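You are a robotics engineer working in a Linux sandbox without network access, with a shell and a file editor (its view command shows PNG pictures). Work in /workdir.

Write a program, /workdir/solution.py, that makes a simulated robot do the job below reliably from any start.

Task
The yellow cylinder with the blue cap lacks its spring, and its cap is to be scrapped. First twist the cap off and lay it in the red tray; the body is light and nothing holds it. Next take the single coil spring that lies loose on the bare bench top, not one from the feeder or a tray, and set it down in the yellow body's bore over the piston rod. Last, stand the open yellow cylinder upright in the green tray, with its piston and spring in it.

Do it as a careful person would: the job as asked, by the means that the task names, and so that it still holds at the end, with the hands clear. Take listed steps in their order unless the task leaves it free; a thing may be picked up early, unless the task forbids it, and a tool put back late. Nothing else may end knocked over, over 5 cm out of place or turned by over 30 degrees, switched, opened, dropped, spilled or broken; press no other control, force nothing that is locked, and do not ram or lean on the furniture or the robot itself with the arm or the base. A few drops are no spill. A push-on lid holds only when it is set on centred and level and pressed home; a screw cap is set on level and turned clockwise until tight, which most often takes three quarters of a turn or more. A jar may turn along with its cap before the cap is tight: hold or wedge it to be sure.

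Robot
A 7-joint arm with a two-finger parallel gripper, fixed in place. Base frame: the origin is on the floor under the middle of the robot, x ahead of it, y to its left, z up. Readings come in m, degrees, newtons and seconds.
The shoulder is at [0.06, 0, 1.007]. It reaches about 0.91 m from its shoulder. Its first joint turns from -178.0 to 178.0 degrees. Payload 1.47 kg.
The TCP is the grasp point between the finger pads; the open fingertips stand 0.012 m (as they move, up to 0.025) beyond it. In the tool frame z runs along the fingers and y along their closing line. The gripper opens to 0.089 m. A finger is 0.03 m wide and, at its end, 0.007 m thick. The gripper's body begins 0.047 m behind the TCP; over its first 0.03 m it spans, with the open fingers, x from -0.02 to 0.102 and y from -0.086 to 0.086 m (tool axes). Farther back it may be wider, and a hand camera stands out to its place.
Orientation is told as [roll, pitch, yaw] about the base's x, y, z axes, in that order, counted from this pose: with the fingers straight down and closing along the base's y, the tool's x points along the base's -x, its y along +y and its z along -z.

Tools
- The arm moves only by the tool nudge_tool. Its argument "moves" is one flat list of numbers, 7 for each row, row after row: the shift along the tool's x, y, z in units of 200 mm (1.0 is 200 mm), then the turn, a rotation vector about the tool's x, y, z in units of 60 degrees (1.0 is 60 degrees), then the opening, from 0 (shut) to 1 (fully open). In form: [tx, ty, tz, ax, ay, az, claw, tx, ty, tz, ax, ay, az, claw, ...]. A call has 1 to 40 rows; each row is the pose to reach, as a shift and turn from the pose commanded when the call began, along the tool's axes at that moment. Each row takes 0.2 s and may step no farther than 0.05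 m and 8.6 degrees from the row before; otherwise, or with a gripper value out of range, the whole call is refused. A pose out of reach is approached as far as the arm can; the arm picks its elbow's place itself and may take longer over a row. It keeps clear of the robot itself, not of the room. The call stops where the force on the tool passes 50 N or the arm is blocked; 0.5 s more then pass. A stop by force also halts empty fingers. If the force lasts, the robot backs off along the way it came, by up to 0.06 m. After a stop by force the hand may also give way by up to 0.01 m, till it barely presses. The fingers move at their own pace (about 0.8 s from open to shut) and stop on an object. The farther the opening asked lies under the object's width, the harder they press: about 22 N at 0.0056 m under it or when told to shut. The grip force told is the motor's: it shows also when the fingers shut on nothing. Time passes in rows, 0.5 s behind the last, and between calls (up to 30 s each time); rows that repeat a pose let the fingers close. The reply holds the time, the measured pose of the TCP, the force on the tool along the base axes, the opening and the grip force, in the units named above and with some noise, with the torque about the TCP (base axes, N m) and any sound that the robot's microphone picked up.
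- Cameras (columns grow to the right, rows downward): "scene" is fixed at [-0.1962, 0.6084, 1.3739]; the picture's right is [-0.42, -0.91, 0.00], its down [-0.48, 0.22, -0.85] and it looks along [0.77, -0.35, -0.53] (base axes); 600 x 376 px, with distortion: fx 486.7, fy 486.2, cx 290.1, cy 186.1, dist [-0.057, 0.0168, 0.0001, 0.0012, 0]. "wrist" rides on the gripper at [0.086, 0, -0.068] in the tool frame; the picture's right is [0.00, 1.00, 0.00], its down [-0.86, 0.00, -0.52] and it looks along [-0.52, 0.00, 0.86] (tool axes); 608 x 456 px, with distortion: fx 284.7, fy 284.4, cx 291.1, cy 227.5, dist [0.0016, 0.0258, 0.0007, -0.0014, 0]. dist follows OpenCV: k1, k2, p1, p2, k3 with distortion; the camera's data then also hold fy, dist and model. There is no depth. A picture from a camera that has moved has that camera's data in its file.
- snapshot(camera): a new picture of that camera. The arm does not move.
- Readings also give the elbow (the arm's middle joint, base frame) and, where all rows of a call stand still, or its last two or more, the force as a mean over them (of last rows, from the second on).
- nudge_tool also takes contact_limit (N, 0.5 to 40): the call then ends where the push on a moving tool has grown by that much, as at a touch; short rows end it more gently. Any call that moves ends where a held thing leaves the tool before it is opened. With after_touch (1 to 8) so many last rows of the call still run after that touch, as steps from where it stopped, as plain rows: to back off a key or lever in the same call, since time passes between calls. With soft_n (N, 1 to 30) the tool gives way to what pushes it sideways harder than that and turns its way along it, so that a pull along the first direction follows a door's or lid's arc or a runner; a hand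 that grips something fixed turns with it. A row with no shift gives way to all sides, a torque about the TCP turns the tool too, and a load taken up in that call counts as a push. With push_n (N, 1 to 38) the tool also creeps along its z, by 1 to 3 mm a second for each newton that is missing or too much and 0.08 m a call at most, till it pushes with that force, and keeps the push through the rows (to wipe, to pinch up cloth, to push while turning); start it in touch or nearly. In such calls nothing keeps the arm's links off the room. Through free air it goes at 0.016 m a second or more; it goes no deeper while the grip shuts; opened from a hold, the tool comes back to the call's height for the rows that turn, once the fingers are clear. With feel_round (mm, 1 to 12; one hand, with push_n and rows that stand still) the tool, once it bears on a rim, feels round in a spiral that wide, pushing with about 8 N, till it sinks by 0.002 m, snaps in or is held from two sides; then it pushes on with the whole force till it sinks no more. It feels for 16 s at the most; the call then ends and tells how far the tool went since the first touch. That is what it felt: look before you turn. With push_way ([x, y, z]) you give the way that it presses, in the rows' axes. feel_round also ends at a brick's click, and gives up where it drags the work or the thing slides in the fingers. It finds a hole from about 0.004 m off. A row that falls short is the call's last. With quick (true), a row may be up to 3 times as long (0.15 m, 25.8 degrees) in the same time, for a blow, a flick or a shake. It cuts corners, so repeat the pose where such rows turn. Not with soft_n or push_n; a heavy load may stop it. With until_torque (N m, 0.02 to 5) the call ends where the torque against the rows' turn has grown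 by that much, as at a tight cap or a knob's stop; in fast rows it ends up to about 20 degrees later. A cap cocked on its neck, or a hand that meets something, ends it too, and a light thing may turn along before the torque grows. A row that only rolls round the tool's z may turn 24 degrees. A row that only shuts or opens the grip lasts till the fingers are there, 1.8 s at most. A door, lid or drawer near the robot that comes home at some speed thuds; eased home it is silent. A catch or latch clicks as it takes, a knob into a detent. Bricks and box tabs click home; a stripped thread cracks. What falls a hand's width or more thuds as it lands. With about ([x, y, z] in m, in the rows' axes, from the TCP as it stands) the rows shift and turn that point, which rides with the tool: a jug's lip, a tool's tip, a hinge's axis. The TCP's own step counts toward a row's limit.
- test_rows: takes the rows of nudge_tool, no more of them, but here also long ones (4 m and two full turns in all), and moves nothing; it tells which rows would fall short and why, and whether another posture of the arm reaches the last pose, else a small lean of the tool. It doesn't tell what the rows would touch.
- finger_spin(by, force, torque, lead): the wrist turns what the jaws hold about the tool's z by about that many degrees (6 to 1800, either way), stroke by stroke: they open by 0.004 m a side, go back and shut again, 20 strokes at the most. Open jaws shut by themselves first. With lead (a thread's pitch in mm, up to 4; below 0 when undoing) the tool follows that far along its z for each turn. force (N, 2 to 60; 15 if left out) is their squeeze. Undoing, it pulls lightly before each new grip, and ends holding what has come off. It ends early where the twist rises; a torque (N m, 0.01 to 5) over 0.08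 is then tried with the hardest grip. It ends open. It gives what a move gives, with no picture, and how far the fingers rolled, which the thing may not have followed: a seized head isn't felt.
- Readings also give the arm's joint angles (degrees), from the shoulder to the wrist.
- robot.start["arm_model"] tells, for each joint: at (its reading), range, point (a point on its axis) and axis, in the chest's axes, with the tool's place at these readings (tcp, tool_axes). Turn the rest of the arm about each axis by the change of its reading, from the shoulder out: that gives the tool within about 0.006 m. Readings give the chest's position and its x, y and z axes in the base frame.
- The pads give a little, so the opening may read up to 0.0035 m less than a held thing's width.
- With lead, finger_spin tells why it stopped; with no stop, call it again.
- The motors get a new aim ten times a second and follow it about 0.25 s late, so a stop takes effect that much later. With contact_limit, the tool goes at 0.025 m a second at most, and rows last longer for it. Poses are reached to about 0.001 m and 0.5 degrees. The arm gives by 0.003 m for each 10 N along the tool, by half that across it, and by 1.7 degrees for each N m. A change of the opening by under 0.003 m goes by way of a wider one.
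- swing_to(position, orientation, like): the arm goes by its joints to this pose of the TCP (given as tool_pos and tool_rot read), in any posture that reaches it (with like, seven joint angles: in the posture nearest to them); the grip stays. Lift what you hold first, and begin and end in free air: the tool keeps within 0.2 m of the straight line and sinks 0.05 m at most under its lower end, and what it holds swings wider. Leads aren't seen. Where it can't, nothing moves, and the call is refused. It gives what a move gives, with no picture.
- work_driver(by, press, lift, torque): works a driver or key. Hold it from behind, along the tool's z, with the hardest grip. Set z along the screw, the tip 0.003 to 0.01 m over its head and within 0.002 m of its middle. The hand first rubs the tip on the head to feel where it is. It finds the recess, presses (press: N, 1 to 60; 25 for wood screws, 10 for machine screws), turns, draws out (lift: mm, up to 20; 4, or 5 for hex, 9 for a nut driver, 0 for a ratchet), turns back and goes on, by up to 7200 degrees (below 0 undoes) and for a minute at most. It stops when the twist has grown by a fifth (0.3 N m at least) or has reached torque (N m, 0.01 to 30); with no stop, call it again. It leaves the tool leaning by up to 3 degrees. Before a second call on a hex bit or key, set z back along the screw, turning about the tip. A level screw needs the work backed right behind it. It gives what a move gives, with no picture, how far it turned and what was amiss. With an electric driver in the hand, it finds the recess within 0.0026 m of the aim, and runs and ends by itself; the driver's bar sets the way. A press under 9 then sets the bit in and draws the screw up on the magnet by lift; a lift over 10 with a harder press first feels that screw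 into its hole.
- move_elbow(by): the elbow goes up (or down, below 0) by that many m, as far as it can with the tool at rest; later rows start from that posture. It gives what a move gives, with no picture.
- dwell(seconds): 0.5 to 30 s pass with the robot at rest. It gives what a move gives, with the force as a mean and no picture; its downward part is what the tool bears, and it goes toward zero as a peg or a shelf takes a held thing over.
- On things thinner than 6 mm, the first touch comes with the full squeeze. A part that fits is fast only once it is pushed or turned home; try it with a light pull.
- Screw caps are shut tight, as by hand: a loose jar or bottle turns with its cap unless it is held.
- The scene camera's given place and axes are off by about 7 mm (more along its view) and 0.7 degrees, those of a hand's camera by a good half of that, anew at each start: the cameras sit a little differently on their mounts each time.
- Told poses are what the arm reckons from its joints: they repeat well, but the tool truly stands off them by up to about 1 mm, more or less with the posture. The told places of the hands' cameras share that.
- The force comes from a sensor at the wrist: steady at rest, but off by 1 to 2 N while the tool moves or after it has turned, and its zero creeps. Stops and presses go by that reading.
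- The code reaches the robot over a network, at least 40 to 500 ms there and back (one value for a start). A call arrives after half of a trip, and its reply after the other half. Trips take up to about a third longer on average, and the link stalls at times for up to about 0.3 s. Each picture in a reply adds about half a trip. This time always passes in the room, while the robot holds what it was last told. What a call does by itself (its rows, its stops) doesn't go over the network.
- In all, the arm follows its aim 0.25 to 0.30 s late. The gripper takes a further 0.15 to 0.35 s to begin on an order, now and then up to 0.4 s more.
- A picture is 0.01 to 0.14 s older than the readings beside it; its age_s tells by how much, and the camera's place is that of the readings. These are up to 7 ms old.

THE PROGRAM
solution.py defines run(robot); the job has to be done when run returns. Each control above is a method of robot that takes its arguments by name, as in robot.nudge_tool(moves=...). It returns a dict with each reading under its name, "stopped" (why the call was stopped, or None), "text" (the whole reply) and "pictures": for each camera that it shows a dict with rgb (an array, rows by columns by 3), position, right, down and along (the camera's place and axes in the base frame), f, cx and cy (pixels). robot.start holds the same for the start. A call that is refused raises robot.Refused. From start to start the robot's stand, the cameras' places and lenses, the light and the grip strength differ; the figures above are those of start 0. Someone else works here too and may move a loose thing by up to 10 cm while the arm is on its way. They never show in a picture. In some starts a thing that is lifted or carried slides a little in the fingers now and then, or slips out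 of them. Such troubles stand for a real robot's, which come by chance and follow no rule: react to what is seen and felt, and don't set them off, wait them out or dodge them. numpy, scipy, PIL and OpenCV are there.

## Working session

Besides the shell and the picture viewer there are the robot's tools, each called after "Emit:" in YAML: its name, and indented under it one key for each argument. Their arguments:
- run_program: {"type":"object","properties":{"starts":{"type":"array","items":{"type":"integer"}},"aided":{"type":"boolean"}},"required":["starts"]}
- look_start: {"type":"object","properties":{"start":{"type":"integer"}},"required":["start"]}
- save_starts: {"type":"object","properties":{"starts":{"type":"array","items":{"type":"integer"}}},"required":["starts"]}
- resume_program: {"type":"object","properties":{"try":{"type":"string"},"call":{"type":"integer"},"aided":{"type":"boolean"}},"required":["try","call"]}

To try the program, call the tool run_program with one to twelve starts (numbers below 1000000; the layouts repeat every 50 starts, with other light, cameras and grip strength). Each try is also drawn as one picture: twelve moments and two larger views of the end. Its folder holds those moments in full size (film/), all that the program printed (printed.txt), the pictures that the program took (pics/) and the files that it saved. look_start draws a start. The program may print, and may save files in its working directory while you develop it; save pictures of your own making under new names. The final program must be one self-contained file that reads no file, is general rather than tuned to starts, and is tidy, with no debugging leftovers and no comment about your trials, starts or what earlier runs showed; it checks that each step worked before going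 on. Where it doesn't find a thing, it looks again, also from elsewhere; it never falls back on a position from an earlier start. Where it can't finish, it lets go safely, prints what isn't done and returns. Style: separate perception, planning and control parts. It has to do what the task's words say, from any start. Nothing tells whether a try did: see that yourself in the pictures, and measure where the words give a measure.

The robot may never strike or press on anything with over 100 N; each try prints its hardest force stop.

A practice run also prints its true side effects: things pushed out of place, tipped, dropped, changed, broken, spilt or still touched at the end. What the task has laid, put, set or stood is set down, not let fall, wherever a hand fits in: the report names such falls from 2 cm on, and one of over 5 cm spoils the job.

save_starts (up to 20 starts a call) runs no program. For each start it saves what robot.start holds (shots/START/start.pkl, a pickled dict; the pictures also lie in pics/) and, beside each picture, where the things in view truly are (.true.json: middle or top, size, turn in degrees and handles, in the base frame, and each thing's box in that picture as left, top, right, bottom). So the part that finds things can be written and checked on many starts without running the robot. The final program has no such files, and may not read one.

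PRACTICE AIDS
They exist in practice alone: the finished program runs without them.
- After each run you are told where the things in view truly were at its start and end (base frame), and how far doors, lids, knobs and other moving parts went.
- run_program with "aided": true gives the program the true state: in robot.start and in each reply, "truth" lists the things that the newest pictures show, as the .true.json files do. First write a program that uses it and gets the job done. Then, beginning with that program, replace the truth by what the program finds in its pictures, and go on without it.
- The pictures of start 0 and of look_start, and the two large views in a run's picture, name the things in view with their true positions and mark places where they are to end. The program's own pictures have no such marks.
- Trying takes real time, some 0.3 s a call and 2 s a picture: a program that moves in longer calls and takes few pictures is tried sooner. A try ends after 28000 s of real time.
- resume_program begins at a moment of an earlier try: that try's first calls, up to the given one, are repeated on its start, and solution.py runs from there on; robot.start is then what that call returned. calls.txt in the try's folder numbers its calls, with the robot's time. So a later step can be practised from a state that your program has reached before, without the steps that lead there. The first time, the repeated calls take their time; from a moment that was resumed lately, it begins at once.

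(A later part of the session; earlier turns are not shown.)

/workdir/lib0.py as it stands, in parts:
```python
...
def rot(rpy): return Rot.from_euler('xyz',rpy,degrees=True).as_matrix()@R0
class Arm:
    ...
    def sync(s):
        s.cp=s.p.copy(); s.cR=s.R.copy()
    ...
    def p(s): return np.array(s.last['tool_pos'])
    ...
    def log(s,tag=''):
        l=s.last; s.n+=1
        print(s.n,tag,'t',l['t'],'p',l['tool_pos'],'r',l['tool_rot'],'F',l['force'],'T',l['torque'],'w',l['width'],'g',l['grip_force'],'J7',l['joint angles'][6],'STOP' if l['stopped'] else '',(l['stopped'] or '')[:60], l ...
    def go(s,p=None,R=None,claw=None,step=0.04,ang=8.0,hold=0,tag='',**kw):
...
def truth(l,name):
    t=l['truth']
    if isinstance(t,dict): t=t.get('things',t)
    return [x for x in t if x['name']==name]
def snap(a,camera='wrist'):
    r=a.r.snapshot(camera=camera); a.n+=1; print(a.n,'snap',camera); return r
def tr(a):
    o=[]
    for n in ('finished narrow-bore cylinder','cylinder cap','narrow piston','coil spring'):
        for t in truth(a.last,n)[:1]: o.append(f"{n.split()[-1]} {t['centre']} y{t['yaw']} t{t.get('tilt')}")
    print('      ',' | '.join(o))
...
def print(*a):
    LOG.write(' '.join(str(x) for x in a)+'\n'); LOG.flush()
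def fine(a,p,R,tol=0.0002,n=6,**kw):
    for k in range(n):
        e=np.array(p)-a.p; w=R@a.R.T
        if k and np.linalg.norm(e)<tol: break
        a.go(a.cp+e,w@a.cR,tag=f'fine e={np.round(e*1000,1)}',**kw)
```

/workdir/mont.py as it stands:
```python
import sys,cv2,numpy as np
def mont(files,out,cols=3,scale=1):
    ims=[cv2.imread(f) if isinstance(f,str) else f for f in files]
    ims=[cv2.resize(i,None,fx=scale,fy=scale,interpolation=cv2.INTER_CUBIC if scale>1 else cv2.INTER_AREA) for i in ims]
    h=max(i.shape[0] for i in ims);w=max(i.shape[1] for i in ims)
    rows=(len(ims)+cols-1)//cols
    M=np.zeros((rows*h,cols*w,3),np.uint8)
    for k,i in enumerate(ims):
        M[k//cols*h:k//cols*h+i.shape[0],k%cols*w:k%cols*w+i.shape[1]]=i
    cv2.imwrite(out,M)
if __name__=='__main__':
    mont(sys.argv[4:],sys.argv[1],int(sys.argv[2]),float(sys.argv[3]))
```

```bash
cd /workdir; ls runs/010_start0; sed -E 's/ T \[[^]]*\]//; s/J7.*STOP/STOP/; s/ J7.*//; s/\| piston[^|]*//' runs/010_start0/log.txt | cut -c1-150 | head -36; grep err runs/010_start0/log.txt | tr -d '\n'
```

```text
calls.txt
film
film.png
log.txt
pics
printed.txt
solution.py
1  t 57.4 p [0.3111, 0.5522, 0.8653] r [0.1, -0.3, -0.1] F [0.2, -0.3, -0.4] w 0.04 g 21.4
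2 snap wrist
3  t 58.4 p [0.3108, 0.5534, 0.8306] r [0.2, -0.2, 0.0] F [0.0, 0.0, -0.5] w 0.04 g 21.5
4  t 60.0 p [0.3112, 0.5529, 0.8235] r [0.1, -0.2, 0.0] F [-0.1, -0.3, 0.8] w 0.04 g 21.7 STOP stopped in row 5: the force on the tool changed by as m
       cylinder [0.419, 0.446, 0.802] y-20.0 t0 | cap [0.311, 0.553, 0.799] y168.0 t0 | spring [0.445, 0.361, 0.798] y-45.0 t0
5  t 61.6 p [0.3112, 0.5529, 0.8235] r [0.1, -0.2, 0.0] F [0.0, -0.3, -0.1] w 0.0535 g 0.1
       cylinder [0.419, 0.446, 0.802] y-20.0 t0 | cap [0.311, 0.553, 0.799] y168.0 t0 | spring [0.445, 0.361, 0.798] y-45.0 t0
6  t 62.7 p [0.3105, 0.5513, 0.8796] r [0.2, -0.2, 0.0] F [0.1, -0.2, -0.3] w 0.0535 g 0.1
7 snap wrist
8  t 64.7 p [0.4445, 0.3607, 0.87] r [0.3, -0.2, 0.0] F [0.1, 0.0, -0.3] w 0.0295 g 0.0
9 snap wrist
10 fine e=[  0.5   0.3 -30. ] t 65.8 p [0.4448, 0.3608, 0.8395] r [-0.2, -0.1, 0.0] F [-0.2, 0.0, -0.4] w 0.0295 g 0.1
11 fine e=[0.2 0.2 0.5] t 66.6 p [0.4457, 0.3612, 0.8408] r [-0.2, -0.2, 0.0] F [-0.3, 0.2, -0.2] w 0.0295 g 0.1
12 fine e=[-0.7 -0.2 -0.8] t 67.4 p [0.4447, 0.3606, 0.8394] r [0.0, 0.3, 0.0] F [0.0, -0.2, 0.1] w 0.0295 g 0.0
13 fine e=[0.3 0.4 0.6] t 68.3 p [0.4452, 0.3613, 0.8404] r [0.4, 0.1, 0.0] F [0.2, -0.1, -0.2] w 0.0295 g 0.1
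14 fine e=[-0.2 -0.3 -0.4] t 69.1 p [0.4451, 0.3613, 0.8404] r [-0.2, -0.1, 0.0] F [0.1, 0.1, -0.1] w 0.0295 g 0.1
15 fine e=[-0.1 -0.3 -0.4] t 69.9 p [0.4449, 0.3604, 0.8394] r [-0.2, -0.1, 0.0] F [0.0, -0.2, -0.3] w 0.0295 g 0.0
16 snap wrist
17 fine e=[  0.1   0.6 -12.9] t 70.9 p [0.445, 0.3614, 0.8268] r [0.0, 0.3, 0.0] F [-0.2, 0.2, -0.1] w 0.0295 g 0.1
18 fine e=[ 0.  -0.4 -0.3] t 71.7 p [0.4449, 0.3612, 0.8269] r [0.3, -0.4, 0.0] F [0.3, 0.0, -0.1] w 0.0295 g 0.1
19 fine e=[ 0.1 -0.2 -0.4] t 72.7 p [0.4453, 0.3606, 0.8262] r [0.0, 0.3, 0.0] F [0.0, 0.0, 0.1] w 0.0295 g 0.1
20 fine e=[-0.3  0.4  0.3] t 73.6 p [0.4449, 0.3607, 0.8262] r [-0.2, -0.2, 0.0] F [0.2, -0.1, -0.1] w 0.0295 g 0.0
21 fine e=[0.1 0.3 0.3] t 74.4 p [0.4448, 0.3606, 0.8262] r [0.0, 0.3, 0.0] F [-0.2, 0.1, 0.0] w 0.0295 g 0.0
22 fine e=[0.2 0.4 0.3] t 75.2 p [0.4451, 0.3616, 0.8264] r [0.3, -0.4, 0.0] F [-0.2, -0.1, -0.4] w 0.0295 g 0.0
23 snap wrist
24  t 77.4 p [0.445, 0.3615, 0.8263] r [0.3, -0.4, 0.0] F [0.0, -0.2, -0.1] w 0.0127 g 0.0
       cylinder [0.419, 0.446, 0.802] y-20.0 t0 | cap [0.311, 0.553, 0.799] y168.0 t0 | spring [0.437, 0.289, 0.798] y-48.0 t0
25 snap wrist
26  t 79.0 p [0.4446, 0.3617, 0.8602] r [0.3, -0.4, 0.0] F [0.0, 0.4, -0.1] w 0.0127 g 0.1
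       cylinder [0.419, 0.446, 0.802] y-20.0 t0 | cap [0.311, 0.553, 0.799] y168.0 t0 | spring [0.437, 0.289, 0.798] y-48.0 t0
27 snap wrist
28 fine e=[-25.6  84.3  -0.2] t 80.3 p [0.4199, 0.4456, 0.8593] r [-0.1, 0.3, -0.1] F [-0.1, -0.3, -0.3] w 0.0127 g 0.1
29 fine e=[-0.9  0.4  0.7] t 81.1 p [0.4184, 0.4461, 0.8604] r [-0.2, -0.2, -0.1] F [0.1, -0.1, -0.3] w 0.0127 g 0.2
30 fine e=[ 0.6 -0.1 -0.4] t 82.0 p [0.4195, 0.4458, 0.8596] r [0.0, 0.3, 0.4] F [-0.2, 0.3, -0.1] w 0.0127 g 0.1
31 fine e=[-0.5  0.2  0.4] t 82.8 p [0.4186, 0.446, 0.8608] r [-0.2, -0.2, -0.1] F [0.0, 0.1, 0.2] w 0.0127 g 0.0
32 fine e=[ 0.4  0.  -0.8] t 83.7 p [0.4189, 0.4463, 0.8596] r [0.5, 0.1, -0.1] F [-0.1, -0.1, 0.0] w 0.0127 g 0.1
   err [-0.  -0.5 -0.4]   err [ 0.2 -0.3  0.2]   err [-0.1 -0.6  0.6]   err [-0.2 -0.7  0.3]   err [-0.1 -0.7  0.2]   err [-0.1 -0.8  0.1]   err [-0.2 -0.8 -0.1]   err [-0.3 -0.8 -0.3]   err [-0.3 -0.8 -0.2]   err [-0.3 -0.8 -0.2]   err [-0.3 -0.8 -0.2]   err [-0.3 -0.8 -0.2]   err [-0.3 -0.8 -0.2]   err [-0.3 -0.8 -0.2]   err [-0.6 -0.8 -0.2]   err [ 0.5 -0.2 -0.1]   err [ 0.1 -0.3 -0.2]   err [-0.2 -0.3 -0.1]   err [-0.5 -0.3 -0.1]   err [ 0.6 -0.7  0. ]   err [-0.1 -0.5  0.1]   err [-0.4 -0.5  0.1]   err [-0.1 -0.5  0.1]   err [ 0.2 -0.5  0.1]   err [ 0.5 -0.5  0.1]   err [ 0.8 -0.5  0.1]   err [-0.1 -0.1  0. ]   err [ 0.4 -0.2  0.1]   err [ 0.7 -0.2  0. ]   err [-0.3 -0.9 -0.2]
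```

```bash
cd /workdir; python3 mont.py v/a.png 3 0.7 $(ls runs/010_start0/pics/*wrist.png | head -6)
```

```text
(no output)
```

View /workdir/v/a.png

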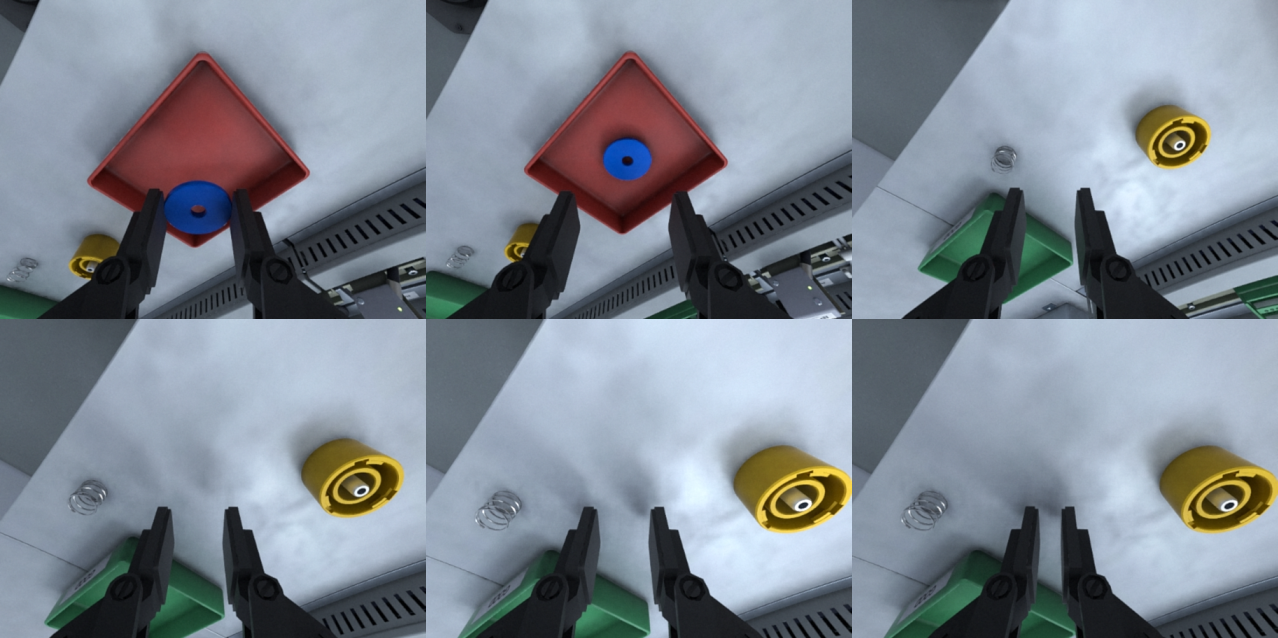

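```bash
cd /workdir; sed -n 42,48p runs/010_start0/calls.txt; cat > exp3.py <<'E'
def run(robot):
    robot.start=robot.dwell(seconds=0.5)
    a=Arm(robot); a.claw=0.33
    R=rot([0,0,0])
    r=snap(a)
    sp=np.array(truth(r,'coil spring')[0]['centre'])[:2]
    a.go([*sp,0.86],R); snap(a)
    fine(a,[*sp,0.8265],R,n=2); snap(a)
    a.go(claw=0.15,hold=3); tr(a); snap(a)
    a.go(a.cp+[0,0,0.033],step=0.01); tr(a); snap(a)
    c=np.array([0.4194,0.4460])
    fine(a,[c[0],c[1],0.86],R,n=2); snap(a)
    fine(a,[c[0],c[1],0.85],R,n=2); snap(a); tr(a)
    a.go(a.cp+[0,0,-0.012],step=0.001,contact_limit=1.5); tr(a); snap(a)
E
cat lib0.py exp3.py > solution.py
cat > lg.sh <<'E'
d=${1:-$(ls -d runs/* | tail -1)}
sed -E 's/ T \[[^]]*\]//; s/J7.*STOP/STOP/; s/ J7.*//; s/\| piston[^|]*//; s/\| cap[^|]*//' $d/log.txt | cut -c1-150
E
chmod +x lg.sh
```

```text
42 61.6 s nudge_tool
43 62.7 s nudge_tool
44 62.8 s snapshot
45 64.7 s nudge_tool
46 64.7 s snapshot
47 65.8 s nudge_tool
48 66.6 s nudge_tool
```

Emit:
resume_program:
  try: "010_start0"
  call: 45
  aided: true

```text
start 0: the program ran to its end; ended at 80 s after 19 calls; force stops 0; side effects: spring is still touched; yellow body is still touched; picture: runs/011_start0/film.png
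truly, at the start (base frame, m): finished narrow-bore cylinder middle [0.417, 0.446, 0.802], turned -45.0 degrees; coil spring middle [0.445, 0.361, 0.798], turned -45.0 degrees; yellow finished cylinder bore top [0.417, 0.446, 0.793], turned -75.0 degrees; good tray top [0.558, 0.304, 0.793], turned -45.0 degrees; cylinder cap middle [0.417, 0.446, 0.814], turned -45.0 degrees; parts tray middle [0.558, 0.304, 0.802], turned -45.0 degrees; narrow piston middle [0.417, 0.446, 0.804], turned -75.0 degrees; parts tray middle [0.311, 0.552, 0.802], turned -45.0 degrees
truly, at the end (base frame, m): finished narrow-bore cylinder middle [0.419, 0.446, 0.802], turned -20.0 degrees; coil spring middle [0.42, 0.446, 0.812], turned -48.0 degrees; yellow finished cylinder bore top [0.419, 0.446, 0.793], turned -50.0 degrees; good tray top [0.558, 0.304, 0.793], turned -45.0 degrees; narrow piston middle [0.419, 0.446, 0.804], turned -50.0 degrees; cylinder cap middle [0.311, 0.553, 0.799], turned 168.0 degrees; parts tray middle [0.311, 0.552, 0.802], turned -45.0 degrees; parts tray middle [0.558, 0.304, 0.802], turned -45.0 degrees; fallen cylinder cap middle [0.514, 0.782, 0.795], turned -25.0 degrees; belt switch middle [0.776, 0.43, 0.849], turned to 0.0 degrees (shut -50.0, open 50.0); spring shuttle middle [0.72, 0.772, 0.81], slid to 0.0 (shut 0.0, open 0.069); coil spring middle [0.691, 0.801, 0.819], turned -45.0 degrees
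truly, parts that move: belt switch turns from -50 (shut) to 50 (open) degrees: 0 at the start, 0 to 0 on the way, 0 at the end; spring shuttle slides from 0 (shut) to 69 (open) mm: 0 at the start, 0 to 0 on the way, 0 at the end
```

```bash
cd /workdir; ./lg.sh; python3 - <<'E'
import cv2,glob
from mont import mont
d=sorted(glob.glob('runs/*'))[-1]
f=sorted(glob.glob(d+'/pics/*wrist.png'))[-6:]
mont([cv2.imread(x)[200:350,215:365] for x in f],'v/a.png',3,3)
E
```

```text
1 snap wrist
2  t 67.0 p [0.437, 0.2886, 0.8604] r [-0.2, -0.1, 0.0] F [0.1, -0.2, -0.2] w 0.0295 g 0.1
3 snap wrist
4 fine e=[  0.    0.4 -33.9] t 68.0 p [0.4363, 0.2896, 0.8258] r [0.0, 0.3, 0.1] F [-0.1, 0.1, -0.2] w 0.0295 g 0.0
5 fine e=[ 0.7 -0.6  0.7] t 68.9 p [0.4383, 0.2886, 0.827] r [0.3, -0.5, 0.0] F [0.0, -0.2, -0.2] w 0.0295 g 0.1
6 snap wrist
7  t 71.1 p [0.4374, 0.2889, 0.8271] r [-0.2, -0.3, 0.0] F [0.1, 0.1, -0.1] w 0.0173 g 13.2
       cylinder [0.419, 0.446, 0.802] y-20.0 t0 | spring [0.438, 0.289, 0.799] y-48.0 t1
8 snap wrist
9  t 72.6 p [0.4377, 0.2891, 0.8605] r [-0.1, -0.3, 0.0] F [0.1, -0.2, 0.0] w 0.0173 g 12.7
       cylinder [0.419, 0.446, 0.802] y-20.0 t0 | spring [0.438, 0.289, 0.832] y-48.0 t1
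10 snap wrist
11 fine e=[-18.3 156.9  -0.5] t 74.3 p [0.4185, 0.4454, 0.8583] r [0.3, 0.1, 0.0] F [-0.5, -0.4, -0.5] w 0.0173 g 12.6
12 fine e=[0.9 0.6 1.7] t 75.1 p [0.4204, 0.4465, 0.8608] r [-0.3, -0.2, -0.1] F [0.0, -0.1, -0.2] w 0.0173 g 12.6
13 snap wrist
14 fine e=[ -1.   -0.5 -10.8] t 76.1 p [0.4192, 0.4461, 0.8502] r [0.4, 0.1, -0.1] F [0.0, -0.3, 0.0] w 0.0173 g 12.3
15 fine e=[ 0.2 -0.1 -0.2] t 77.1 p [0.4196, 0.4456, 0.8497] r [-0.1, 0.3, -0.1] F [0.3, -0.2, -0.3] w 0.0173 g 12.7
16 snap wrist
       cylinder [0.419, 0.446, 0.802] y-20.0 t0 | spring [0.42, 0.446, 0.821] y-48.0 t1
17  t 80.3 p [0.4198, 0.4459, 0.8398] r [-0.1, 0.3, -0.1] F [-0.3, 0.2, 0.4] w 0.0173 g 12.5 STOP stopped in row 13: the force on the tool changed by 
       cylinder [0.419, 0.446, 0.802] y-20.0 t0 | spring [0.42, 0.446, 0.812] y-48.0 t1
18 snap wrist
```

View /workdir/v/a.png

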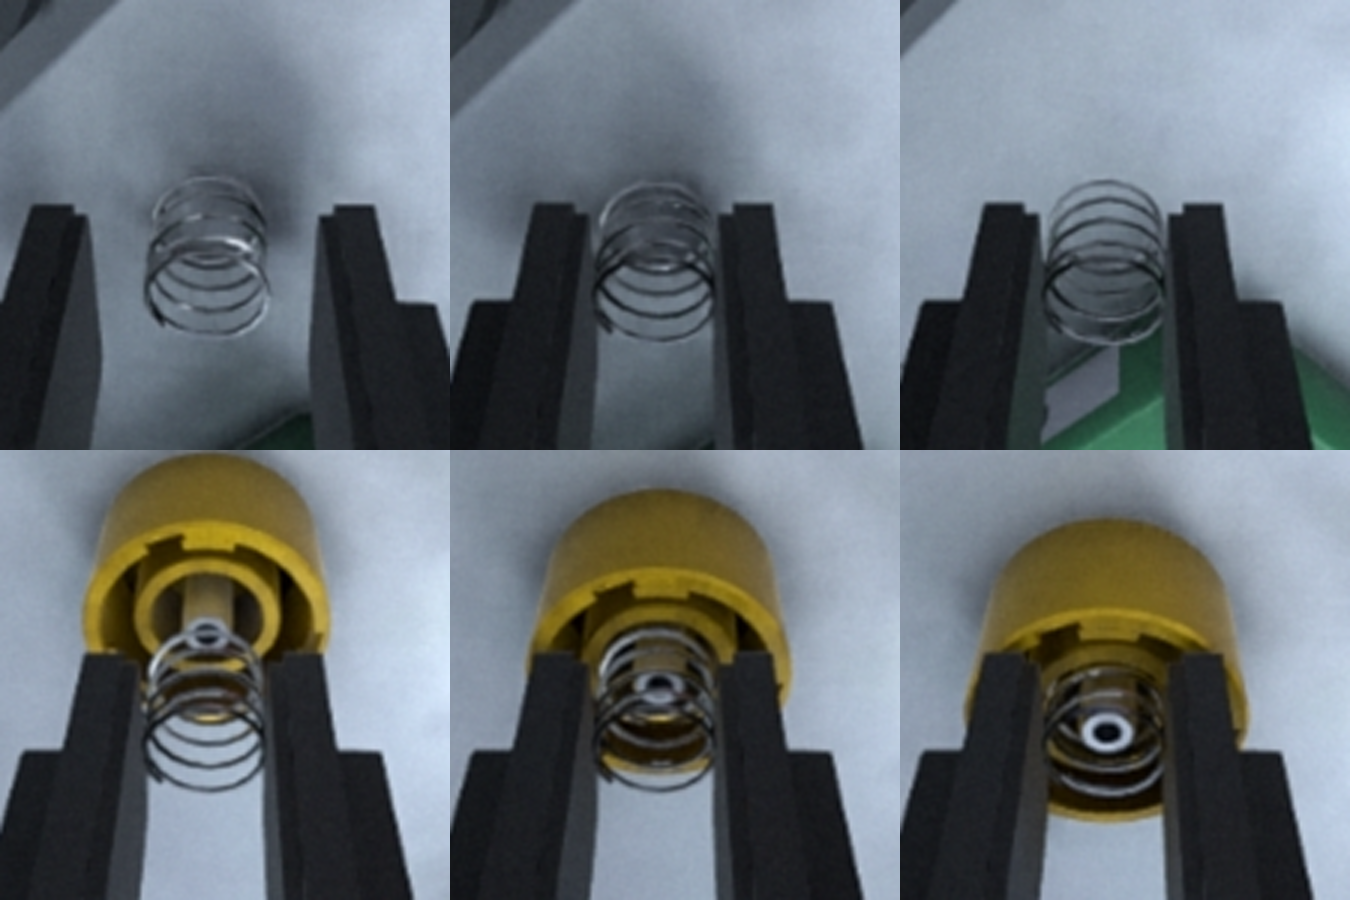

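```bash
cd /workdir; tail -3 runs/011_start0/calls.txt; cat > exp3.py <<'E'
def run(robot):
    robot.start=robot.dwell(seconds=0.5)
    a=Arm(robot); a.claw=0.15
    R=rot([0,0,0])
    for off in ([0,0.001],[0,-0.0015],[0,0.002],[0.001,0],[-0.002,0],[0,0.003],[0,0]):
        a.go(a.cp+[0,0,0.012],step=0.004)
        c=np.array(truth(a.last,'finished narrow-bore cylinder')[0]['centre'])
        s=np.array(truth(a.last,'coil spring')[0]['centre'])
        print('OFF',off)
        fine(a,[c[0]+off[0],c[1]+off[1],0.85],R,n=1); tr(a)
        a.go(a.cp+[0,0,-0.013],step=0.001,contact_limit=2); tr(a)
    a.go(claw=0.3,hold=3); tr(a); snap(a)
    a.go(a.cp+[0,0,0.02],step=0.004); tr(a); snap(a)
    a.go(a.cp+[0.07,0,0.0]); tr(a); snap(a)
E
cat lib0.py exp3.py > solution.py
```

```text
62 77.1 s snapshot
63 80.3 s nudge_tool
64 80.4 s snapshot
```

Emit:
resume_program:
  try: "011_start0"
  call: 63
  aided: true

```text
start 0: the program ran to its end; ended at 126 s after 28 calls; force stops 0; side effects: none; picture: runs/012_start0/film.png
truly, at the start (base frame, m): finished narrow-bore cylinder middle [0.417, 0.446, 0.802], turned -45.0 degrees; coil spring middle [0.445, 0.361, 0.798], turned -45.0 degrees; yellow finished cylinder bore top [0.417, 0.446, 0.793], turned -75.0 degrees; good tray top [0.558, 0.304, 0.793], turned -45.0 degrees; cylinder cap middle [0.417, 0.446, 0.814], turned -45.0 degrees; parts tray middle [0.558, 0.304, 0.802], turned -45.0 degrees; narrow piston middle [0.417, 0.446, 0.804], turned -75.0 degrees; parts tray middle [0.311, 0.552, 0.802], turned -45.0 degrees
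truly, at the end (base frame, m): finished narrow-bore cylinder middle [0.42, 0.446, 0.802], turned -20.0 degrees; coil spring middle [0.432, 0.336, 0.798], turned -54.0 degrees; yellow finished cylinder bore top [0.42, 0.446, 0.793], turned -50.0 degrees; good tray top [0.558, 0.304, 0.793], turned -45.0 degrees; narrow piston middle [0.42, 0.446, 0.804], turned -50.0 degrees; parts tray middle [0.558, 0.304, 0.802], turned -45.0 degrees; cylinder cap middle [0.311, 0.553, 0.799], turned 168.0 degrees; parts tray middle [0.311, 0.552, 0.802], turned -45.0 degrees; belt switch middle [0.776, 0.43, 0.849], turned to 0.0 degrees (shut -50.0, open 50.0); fallen cylinder cap middle [0.514, 0.782, 0.795], turned -25.0 degrees; reset button middle [0.842, 0.275, 0.84], slid to -0.0 (shut 0.0, open 0.004); spring shuttle middle [0.72, 0.772, 0.81], slid to 0.0 (shut 0.0, open 0.069); coil spring middle [0.691, 0.801, 0.819], turned -45.0 degrees
truly, parts that move: spring shuttle slides from 0 (shut) to 69 (open) mm: 0 at the start, 0 to 0 on the way, 0 at the end; belt switch turns from -50 (shut) to 50 (open) degrees: 0 at the start, 0 to 0 on the way, 0 at the end; reset button slides from 0 (shut) to 4 (open) mm: -0 at the start, -0 to -0 on the way, -0 at the end
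```

```bash
cd /workdir; ./lg.sh | cut -c1-125; python3 - <<'E'
import cv2,glob
from mont import mont
d=sorted(glob.glob('runs/*'))[-1]
f=sorted(glob.glob(d+'/pics/*wrist.png'))[-3:]
mont([cv2.imread(x)[y:y+150,215:365] for x,y in zip(f,(200,170,40))],'v/a.png',3,3)
E
```

```text
1  t 83.1 p [0.4192, 0.4458, 0.8518] r [0.2, 0.1, -0.1] F [0.0, 0.2, -0.1] w 0.0135 g 0.1
OFF [0, 0.001]
2 fine e=[-0.2  1.2 -1.8] t 84.0 p [0.4191, 0.4474, 0.8498] r [-0.2, 0.3, 0.4] F [-0.1, 0.2, -0.1] w 0.0135 g 0.0
       cylinder [0.419, 0.446, 0.802] y-20.0 t0 | spring [0.432, 0.336, 0.798] y-54.0 t0
3  t 87.4 p [0.4193, 0.4471, 0.8398] r [-0.3, 0.3, 0.4] F [-0.1, 0.0, 0.5] w 0.0135 g 0.1 STOP stopped in row 14: the force o
       cylinder [0.42, 0.446, 0.803] y-20.0 t0 | spring [0.432, 0.336, 0.798] y-54.0 t0
4  t 88.8 p [0.4188, 0.447, 0.8523] r [-0.2, 0.3, 0.4] F [0.2, 0.0, 0.0] w 0.0135 g 0.1
OFF [0, -0.0015]
5 fine e=[ 0.2 -2.5 -2.3] t 89.6 p [0.4193, 0.4444, 0.8498] r [0.0, -0.4, -0.1] F [0.1, 0.3, 0.0] w 0.0135 g 0.0
       cylinder [0.419, 0.446, 0.802] y-20.0 t0 | spring [0.432, 0.336, 0.798] y-54.0 t0
6  t 93.0 p [0.4199, 0.4444, 0.8399] r [0.0, -0.3, -0.1] F [-0.2, -0.1, 0.3] w 0.0135 g 0.0 STOP stopped in row 14: the force
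       cylinder [0.42, 0.446, 0.802] y-20.0 t0 | spring [0.432, 0.336, 0.798] y-54.0 t0
7  t 94.4 p [0.4193, 0.4445, 0.8517] r [0.0, -0.4, -0.1] F [0.2, 0.0, -0.4] w 0.0135 g 0.1
OFF [0, 0.002]
8 fine e=[ 0.7  3.5 -1.7] t 95.3 p [0.4203, 0.4481, 0.8499] r [-0.2, 0.3, -0.1] F [0.1, -0.1, -0.2] w 0.0135 g 0.0
       cylinder [0.42, 0.446, 0.802] y-20.0 t0 | spring [0.432, 0.336, 0.798] y-54.0 t0
9  t 98.6 p [0.4205, 0.4477, 0.8398] r [-0.2, 0.3, -0.1] F [-0.2, 0.1, 0.5] w 0.0135 g 0.1 STOP stopped in row 14: the force 
       cylinder [0.42, 0.447, 0.803] y-20.0 t0 | spring [0.432, 0.336, 0.798] y-54.0 t0
10  t 100.0 p [0.4204, 0.4481, 0.8521] r [-0.2, 0.3, -0.1] F [-0.3, 0.2, -0.1] w 0.0135 g 0.1
OFF [0.001, 0]
11 fine e=[ 0.6 -1.1 -2.1] t 100.9 p [0.4204, 0.4463, 0.8496] r [0.2, 0.1, -0.1] F [0.1, 0.5, -0.1] w 0.0135 g 0.1
       cylinder [0.42, 0.447, 0.802] y-20.0 t0 | spring [0.432, 0.336, 0.798] y-54.0 t0
12  t 104.1 p [0.4213, 0.4469, 0.84] r [0.2, 0.1, -0.1] F [0.1, -0.2, 0.8] w 0.0135 g 0.0 STOP stopped in row 13: the force o
       cylinder [0.42, 0.447, 0.802] y-20.0 t0 | spring [0.432, 0.336, 0.798] y-54.0 t0
13  t 105.6 p [0.4206, 0.4464, 0.8516] r [0.2, 0.1, -0.1] F [0.3, -0.1, 0.0] w 0.0135 g 0.1
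OFF [-0.002, 0]
14 fine e=[-2.6  0.6 -1.6] t 106.4 p [0.4185, 0.4475, 0.85] r [0.0, -0.4, -0.2] F [-0.3, -0.3, -0.2] w 0.0135 g 0.1
       cylinder [0.42, 0.447, 0.802] y-20.0 t0 | spring [0.432, 0.336, 0.798] y-54.0 t0
15  t 109.9 p [0.4187, 0.4476, 0.84] r [0.0, -0.3, -0.1] F [-0.2, 0.0, 0.5] w 0.0135 g 0.1 STOP stopped in row 14: the force 
       cylinder [0.42, 0.446, 0.802] y-20.0 t0 | spring [0.432, 0.336, 0.798] y-54.0 t0
16  t 111.3 p [0.4183, 0.4471, 0.8519] r [0.0, -0.4, -0.1] F [0.2, 0.4, -0.4] w 0.0135 g 0.0
OFF [0, 0.003]
17 fine e=[ 1.7  1.9 -1.9] t 112.2 p [0.4203, 0.4489, 0.85] r [-0.2, 0.3, 0.4] F [0.1, 0.0, -0.4] w 0.0135 g 0.1
       cylinder [0.42, 0.446, 0.802] y-20.0 t0 | spring [0.432, 0.336, 0.798] y-54.0 t0
18  t 115.3 p [0.4203, 0.4491, 0.8398] r [-0.2, 0.3, 0.4] F [0.1, 0.2, 0.2] w 0.0135 g 0.0 STOP stopped in row 13: the force 
       cylinder [0.42, 0.446, 0.802] y-20.0 t0 | spring [0.432, 0.336, 0.798] y-54.0 t0
19  t 116.7 p [0.4199, 0.4494, 0.8519] r [-0.2, 0.3, 0.4] F [-0.1, 0.2, -0.2] w 0.0135 g 0.1
OFF [0, 0]
20 fine e=[ 0.1 -3.4 -1.9] t 117.6 p [0.4194, 0.4461, 0.8495] r [0.2, 0.1, -0.1] F [0.0, 0.4, -0.3] w 0.0135 g 0.1
       cylinder [0.42, 0.446, 0.802] y-20.0 t0 | spring [0.432, 0.336, 0.798] y-54.0 t0
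21  t 120.8 p [0.4204, 0.4462, 0.8396] r [0.2, 0.1, -0.1] F [0.0, -0.4, 0.9] w 0.0135 g 0.1 STOP stopped in row 13: the force
       cylinder [0.42, 0.446, 0.802] y-20.0 t0 | spring [0.432, 0.336, 0.798] y-54.0 t0
22  t 122.6 p [0.4204, 0.4462, 0.8396] r [0.2, 0.1, -0.1] F [-0.3, -0.5, 0.3] w 0.0267 g 0.1
       cylinder [0.42, 0.446, 0.802] y-20.0 t0 | spring [0.432, 0.336, 0.798] y-54.0 t0
23 snap wrist
24  t 124.6 p [0.4199, 0.4456, 0.8598] r [0.2, 0.1, -0.1] F [0.1, -0.3, -0.1] w 0.0267 g 0.0
       cylinder [0.42, 0.446, 0.802] y-20.0 t0 | spring [0.432, 0.336, 0.798] y-54.0 t0
25 snap wrist
26  t 125.9 p [0.4903, 0.445, 0.8594] r [0.0, 0.0, -0.1] F [-0.2, -0.4, -0.1] w 0.0267 g 0.0
       cylinder [0.42, 0.446, 0.802] y-20.0 t0 | spring [0.432, 0.336, 0.798] y-54.0 t0
27 snap wrist
```

View /workdir/v/a.png

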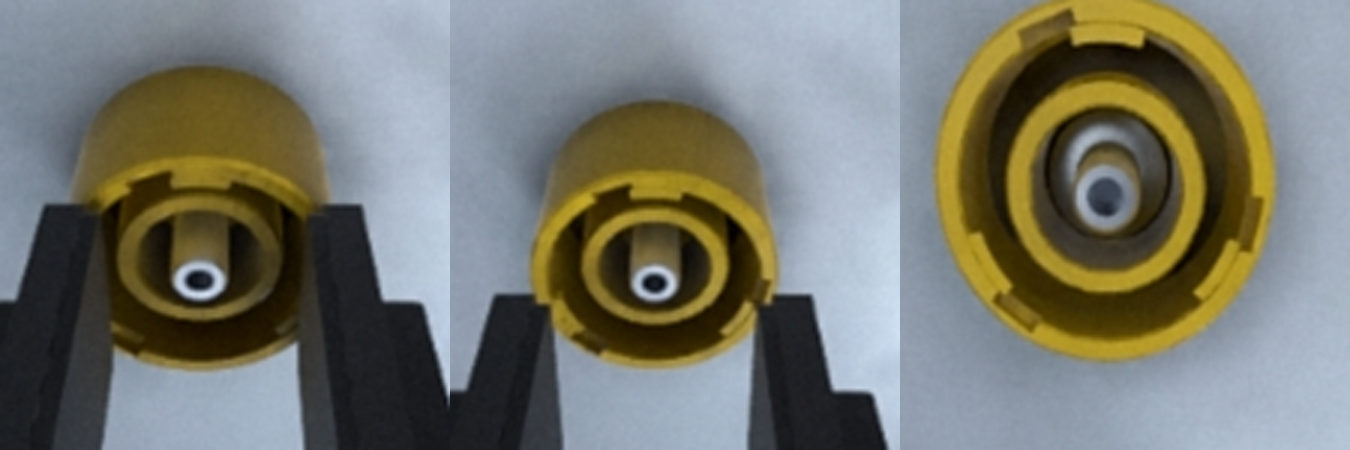

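```bash
cd /workdir; cat > exp4.py <<'E'
def T(a,n): return np.array(truth(a.last,n)[0]['centre'])
def loose_spring(a):
    return min((np.array(t['centre']) for t in truth(a.last,'coil spring')),key=lambda c:np.linalg.norm(c[:2]))
B='finished narrow-bore cylinder'
def run(robot):
    a=Arm(robot)
    R=rot([0,0,0])
    c=T(a,B)
    a.go([c[0],c[1],0.90],rot([0,0,-60]),claw=0.2); snap(a); c=T(a,B)
    a.go([c[0],c[1],0.85])
    a.go([c[0],c[1],0.835],step=0.002,contact_limit=3); top=a.p[2]
    a.go(push_n=25,hold=4); tr(a)
    a.go(R=rot([0,0,-15]),push_n=25,ang=4); tr(a); print(truth(a.last,'cylinder cap'))
    a.go(a.p+[0,0,0.035],step=0.005); a.sync(); tr(a); print(truth(a.last,'cylinder cap'))
    c=T(a,'cylinder cap')
    fine(a,[c[0],c[1],0.86],R,n=2); a.go(claw=0.55,hold=1)
    fine(a,[c[0],c[1],top-0.0050],R,n=1)
    a.go(claw=0.35,hold=3); tr(a)
    a.go(a.cp+[0,0,0.025],step=0.005); tr(a); print(truth(a.last,'cylinder cap'))
    red=c+[-0.106,0.106,0]
    a.go([red[0],red[1],0.865]); a.go([red[0],red[1],0.83]); a.go([red[0],red[1],0.81],step=0.002,contact_limit=2)
    a.go(claw=0.6,hold=2); a.go([red[0],red[1],0.88]); snap(a)
    sp=loose_spring(a); a.go([sp[0],sp[1],0.87],claw=0.33); snap(a)
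    sp=loose_spring(a); a.go([sp[0],sp[1],0.85]);
    fine(a,[sp[0],sp[1],0.8265],R,n=1)
    a.go(claw=0.15,hold=3); tr(a)
    a.go(a.cp+[0,0,0.03],step=0.01); tr(a)
    for off in ([0,0.001],[0,-0.0015],[0,0.002],[0.001,0],[-0.002,0],[0,0.003],[0,0]):
        c=T(a,B); s=loose_spring(a)-a.p
        print('OFF',off)
        fine(a,[c[0]+off[0]-s[0],c[1]+off[1]-s[1],0.855],R,n=1); tr(a)
        a.go(a.cp+[0,0,-0.018],step=0.001,contact_limit=2); tr(a)
        if off!=[0,0]: a.go(a.cp+[0,0,0.015],step=0.004)
    a.go(claw=0.3,hold=3); tr(a); snap(a)
    a.go(a.cp+[0,0,0.02],step=0.004); tr(a); snap(a)
    a.go(a.cp+[0.07,0,0.0]); tr(a); snap(a)
E
cat lib0.py exp4.py > solution.py
```

```text
(no output)
```

Emit:
run_program:
  starts: [0]
  aided: true

```text
start 0: the program ran to its end; ended at 66 s after 51 calls; force stops 0; side effects: none; picture: runs/013_start0/film.png
truly, at the start (base frame, m): finished narrow-bore cylinder middle [0.417, 0.446, 0.802], turned -45.0 degrees; coil spring middle [0.445, 0.361, 0.798], turned -45.0 degrees; yellow finished cylinder bore top [0.417, 0.446, 0.793], turned -75.0 degrees; good tray top [0.558, 0.304, 0.793], turned -45.0 degrees; cylinder cap middle [0.417, 0.446, 0.814], turned -45.0 degrees; parts tray middle [0.558, 0.304, 0.802], turned -45.0 degrees; narrow piston middle [0.417, 0.446, 0.804], turned -75.0 degrees; parts tray middle [0.311, 0.552, 0.802], turned -45.0 degrees
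truly, at the end (base frame, m): finished narrow-bore cylinder middle [0.289, 0.583, 0.806], turned -46.0 degrees; coil spring middle [0.288, 0.585, 0.832], turned -45.0 degrees; yellow finished cylinder bore top [0.289, 0.583, 0.797], turned -76.0 degrees; good tray top [0.558, 0.304, 0.793], turned -45.0 degrees; cylinder cap middle [0.289, 0.583, 0.818], turned -5.0 degrees; parts tray middle [0.31, 0.553, 0.802], turned -45.0 degrees; narrow piston middle [0.288, 0.584, 0.808], turned -75.0 degrees; fallen cylinder cap middle [0.514, 0.782, 0.795], turned -25.0 degrees; parts tray middle [0.558, 0.304, 0.802], turned -45.0 degrees; coil spring middle [0.691, 0.801, 0.819], turned -45.0 degrees; spring shuttle middle [0.72, 0.772, 0.81], slid to 0.0 (shut 0.0, open 0.069); cap feed button middle [0.732, 0.386, 0.84], slid to -0.0 (shut 0.0, open 0.004)
truly, parts that move: cap feed button slides from 0 (shut) to 4 (open) mm: -0 at the start, -0 to -0 on the way, -0 at the end; belt switch turns from -50 (shut) to 50 (open) degrees: 0 at the start, 0 to 0 on the way, 0 at the end; spring feed button slides from 0 (shut) to 4 (open) mm: -0 at the start, -0 to -0 on the way, -0 at the end; air valve turns from 0 (shut) to 90 (open) degrees: 90 at the start, 90 to 90 on the way, 90 at the end; test button slides from 0 (shut) to 4 (open) mm: -0 at the start, -0 to -0 on the way, -0 at the end; spring shuttle slides from 0 (shut) to 69 (open) mm: 0 at the start, 0 to 0 on the way, 0 at the end; reset button slides from 0 (shut) to 4 (open) mm: -0 at the start, -0 to -0 on the way, -0 at the end; main switch turns from 0 (shut) to 90 (open) degrees: 90 at the start, 90 to 90 on the way, 90 at the end
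```

```bash
cd /workdir; ./lg.sh | sed -E 's/ r \[[^]]*\]//; s/stopped.*//' | cut -c1-125 | grep -v snap; python3 - <<'E'
import cv2,glob
from mont import mont
d=sorted(glob.glob('runs/*'))[-1]
f=sorted(glob.glob(d+'/pics/*wrist.png'))[-3:]
mont([cv2.imread(x)[y:y+150,215:365] for x,y in zip(f,(200,170,40))],'v/a.png',3,3)
E
```

```text
1  t 2.2 p [0.4173, 0.4463, 0.8997] F [-0.1, 0.0, -0.1] w 0.018 g 0.0
3  t 3.4 p [0.4181, 0.4453, 0.8494] F [0.2, -0.3, 0.3] w 0.018 g 0.0
4  t 5.2 p [0.4177, 0.4461, 0.844] F [-0.2, -0.2, 0.7] w 0.018 g 0.0 STOP 
5  t 7.5 p [0.4198, 0.4497, 0.8427] F [-2.4, -2.0, 22.5] w 0.0187 g 1.9
       cylinder [0.422, 0.451, 0.802] y-45.0 t0 | spring [0.445, 0.361, 0.798] y-45.0 t0
6  t 10.6 p [0.4221, 0.4506, 0.8429] F [0.2, -0.5, 24.2] w 0.0192 g 2.4
       cylinder [0.423, 0.452, 0.802] y-41.0 t0 | spring [0.445, 0.361, 0.798] y-45.0 t0
[{'name': 'cylinder cap', 'centre': [0.423, 0.452, 0.814], 'size': [0.04, 0.04, 0.01], 'yaw': 0.0, 'tilt': 0, 'foot_top_z': [
7  t 12.8 p [0.4175, 0.4461, 0.8584] F [-0.5, -0.1, -0.5] w 0.0173 g 0.0
       cylinder [0.418, 0.45, 0.802] y-41.0 t0 | spring [0.445, 0.361, 0.798] y-45.0 t0
[{'name': 'cylinder cap', 'centre': [0.418, 0.45, 0.814], 'size': [0.04, 0.04, 0.01], 'yaw': 0.0, 'tilt': 0, 'foot_top_z': [0
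8 fine e=[0.5 3.9 1.6] t 14.0 p [0.4185, 0.4503, 0.8604] F [-0.1, -0.4, -0.2] w 0.0173 g 0.1
9 fine e=[-0.5 -0.3 -0.4] t 14.8 p [0.4174, 0.4508, 0.8593] F [0.1, -0.2, 0.0] w 0.0173 g 0.0
10  t 16.5 p [0.4178, 0.4503, 0.8592] F [-0.4, -0.2, 0.1] w 0.0493 g 0.1
11 fine e=[  0.2  -0.3 -20.2] t 17.5 p [0.418, 0.4499, 0.8388] F [-0.3, 0.1, 0.1] w 0.0493 g 0.1
12  t 19.9 p [0.4179, 0.45, 0.839] F [-0.3, -0.1, 0.1] w 0.04 g 22.2
       cylinder [0.418, 0.45, 0.802] y-41.0 t0 | spring [0.445, 0.361, 0.798] y-45.0 t0
13  t 21.7 p [0.4175, 0.4496, 0.8647] F [0.0, -0.2, -0.4] w 0.04 g 21.6
       cylinder [0.418, 0.45, 0.828] y-41.0 t0 | spring [0.445, 0.361, 0.798] y-45.0 t0
[{'name': 'cylinder cap', 'centre': [0.418, 0.45, 0.84], 'size': [0.04, 0.04, 0.01], 'yaw': 0.0, 'tilt': 0, 'foot_top_z': [0.
14  t 23.2 p [0.3132, 0.5566, 0.8652] F [0.1, -0.3, -0.5] w 0.04 g 21.7
15  t 24.0 p [0.3129, 0.558, 0.8402] F [-1.2, -2.4, 14.8] w 0.04 g 21.8
16  t 25.0 p [0.3126, 0.5576, 0.8403] F [0.4, 0.1, 2.1] w 0.04 g 21.9 STOP 
17  t 26.9 p [0.3122, 0.5564, 0.8402] F [-0.1, -0.4, -0.3] w 0.0527 g 0.0
18  t 27.7 p [0.3113, 0.5543, 0.8792] F [0.1, -0.3, -0.3] w 0.0527 g 0.0
20  t 29.7 p [0.4441, 0.3591, 0.8693] F [0.4, 0.0, -0.3] w 0.0288 g 0.0
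22  t 30.6 p [0.4441, 0.3589, 0.8503] F [0.0, -0.1, -0.1] w 0.0288 g 0.0
23 fine e=[  0.9   2.1 -23.8] t 31.5 p [0.4445, 0.3615, 0.8257] F [0.3, 0.2, 0.0] w 0.0288 g 0.2
24  t 33.5 p [0.4443, 0.3613, 0.8253] F [0.0, 0.0, 0.0] w 0.0173 g 12.8
       cylinder [0.312, 0.55, 0.806] y-40.0 t0 | spring [0.445, 0.362, 0.799] y-45.0 t0
25  t 34.9 p [0.4446, 0.3613, 0.8554] F [0.3, 0.1, -0.3] w 0.0173 g 12.0
       cylinder [0.312, 0.55, 0.806] y-40.0 t0 | spring [0.446, 0.362, 0.829] y-45.0 t0
OFF [0, 0.001]
26 fine e=[-134.   189.    -0.4] t 36.9 p [0.3112, 0.551, 0.8555] F [-0.2, -0.4, 0.2] w 0.0173 g 12.7
       cylinder [0.295, 0.574, 0.806] y-46.0 t0 | spring [0.312, 0.551, 0.829] y-45.0 t0
27  t 39.5 p [0.3114, 0.5507, 0.8481] F [0.5, 0.2, 0.8] w 0.0173 g 13.3 STOP 
       cylinder [0.295, 0.574, 0.806] y-46.0 t0 | spring [0.312, 0.551, 0.821] y-45.0 t0
28  t 40.9 p [0.3112, 0.5508, 0.8633] F [0.1, 0.2, -0.3] w 0.0173 g 13.1
OFF [0, -0.0015]
29 fine e=[-17.   20.5  -8.3] t 41.8 p [0.295, 0.572, 0.8578] F [0.2, -1.6, 5.2] w 0.0173 g 12.8
       cylinder [0.289, 0.582, 0.806] y-46.0 t0 | spring [0.296, 0.572, 0.832] y-45.0 t0
30  t 43.0 p [0.294, 0.5718, 0.8581] F [-0.1, 0.2, 0.7] w 0.0173 g 12.5 STOP 
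       cylinder [0.288, 0.582, 0.806] y-46.0 t0 | spring [0.295, 0.572, 0.832] y-45.0 t0
31  t 44.5 p [0.2941, 0.5709, 0.8726] F [0.0, 0.2, -0.3] w 0.0173 g 13.0
OFF [0, 0.002]
32 fine e=[ -6.   13.  -17.6] t 45.3 p [0.2885, 0.5848, 0.8568] F [0.1, -0.3, 2.6] w 0.0173 g 13.0
       cylinder [0.288, 0.583, 0.806] y-46.0 t0 | spring [0.29, 0.585, 0.832] y-44.0 t0
33  t 46.6 p [0.2884, 0.5848, 0.8568] F [0.3, 0.0, 1.0] w 0.0173 g 12.8 STOP 
       cylinder [0.288, 0.583, 0.806] y-46.0 t0 | spring [0.29, 0.585, 0.832] y-44.0 t0
34  t 48.0 p [0.2881, 0.584, 0.8719] F [0.1, -0.1, -0.1] w 0.0173 g 12.9
OFF [0.001, 0]
35 fine e=[  0.   -1.  -16.9] t 49.1 p [0.2878, 0.583, 0.8564] F [-0.2, 0.3, 2.5] w 0.0173 g 12.4
       cylinder [0.289, 0.583, 0.806] y-46.0 t0 | spring [0.289, 0.583, 0.832] y-45.0 t0
36  t 50.3 p [0.288, 0.583, 0.8564] F [0.0, 0.1, 1.1] w 0.0173 g 12.5 STOP 
       cylinder [0.289, 0.583, 0.806] y-46.0 t0 | spring [0.289, 0.583, 0.832] y-45.0 t0
37  t 51.7 p [0.2879, 0.5829, 0.8712] F [-0.1, 0.2, 0.0] w 0.0173 g 12.6
OFF [-0.002, 0]
38 fine e=[ -2.    0.  -16.2] t 52.6 p [0.2866, 0.5831, 0.8558] F [0.5, -0.5, 1.9] w 0.0173 g 12.7
       cylinder [0.289, 0.583, 0.806] y-46.0 t0 | spring [0.288, 0.583, 0.832] y-44.0 t0
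39  t 53.9 p [0.2865, 0.5833, 0.8558] F [0.1, -0.2, 1.5] w 0.0173 g 12.6 STOP 
       cylinder [0.289, 0.583, 0.806] y-46.0 t0 | spring [0.288, 0.583, 0.832] y-44.0 t0
40  t 55.3 p [0.2867, 0.5834, 0.8708] F [-0.2, 0.0, 0.0] w 0.0173 g 12.7
OFF [0, 0.003]
41 fine e=[  1.    3.  -15.8] t 56.2 p [0.2874, 0.5861, 0.8558] F [-0.5, 0.1, 1.3] w 0.0173 g 13.1
       cylinder [0.289, 0.584, 0.806] y-46.0 t0 | spring [0.289, 0.587, 0.832] y-44.0 t0
42  t 57.3 p [0.2875, 0.5861, 0.8558] F [0.0, -0.1, 1.1] w 0.0173 g 13.0 STOP 
       cylinder [0.289, 0.584, 0.806] y-46.0 t0 | spring [0.289, 0.587, 0.832] y-44.0 t0
43  t 58.8 p [0.2878, 0.5857, 0.8713] F [0.2, -0.3, -0.2] w 0.0173 g 12.9
OFF [0, 0]
44 fine e=[  0.   -2.  -16.3] t 59.6 p [0.2873, 0.5849, 0.8551] F [0.2, 0.4, 2.0] w 0.0173 g 12.8
       cylinder [0.289, 0.584, 0.806] y-46.0 t0 | spring [0.289, 0.585, 0.832] y-45.0 t0
45  t 60.8 p [0.2872, 0.5844, 0.8552] F [-0.1, 0.1, 1.3] w 0.0173 g 13.0 STOP 
       cylinder [0.289, 0.583, 0.806] y-46.0 t0 | spring [0.288, 0.585, 0.832] y-45.0 t0
46  t 62.9 p [0.287, 0.5842, 0.8547] F [0.0, -0.1, -0.2] w 0.0267 g 0.1
       cylinder [0.289, 0.583, 0.806] y-46.0 t0 | spring [0.288, 0.585, 0.832] y-45.0 t0
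48  t 64.8 p [0.2872, 0.5841, 0.8748] F [0.0, 0.0, -0.3] w 0.0267 g 0.0
       cylinder [0.289, 0.583, 0.806] y-46.0 t0 | spring [0.288, 0.585, 0.832] y-45.0 t0
50  t 66.0 p [0.3565, 0.5843, 0.8752] F [-0.1, 0.3, -0.2] w 0.0267 g 0.1
       cylinder [0.289, 0.583, 0.806] y-46.0 t0 | spring [0.288, 0.585, 0.832] y-45.0 t0
```

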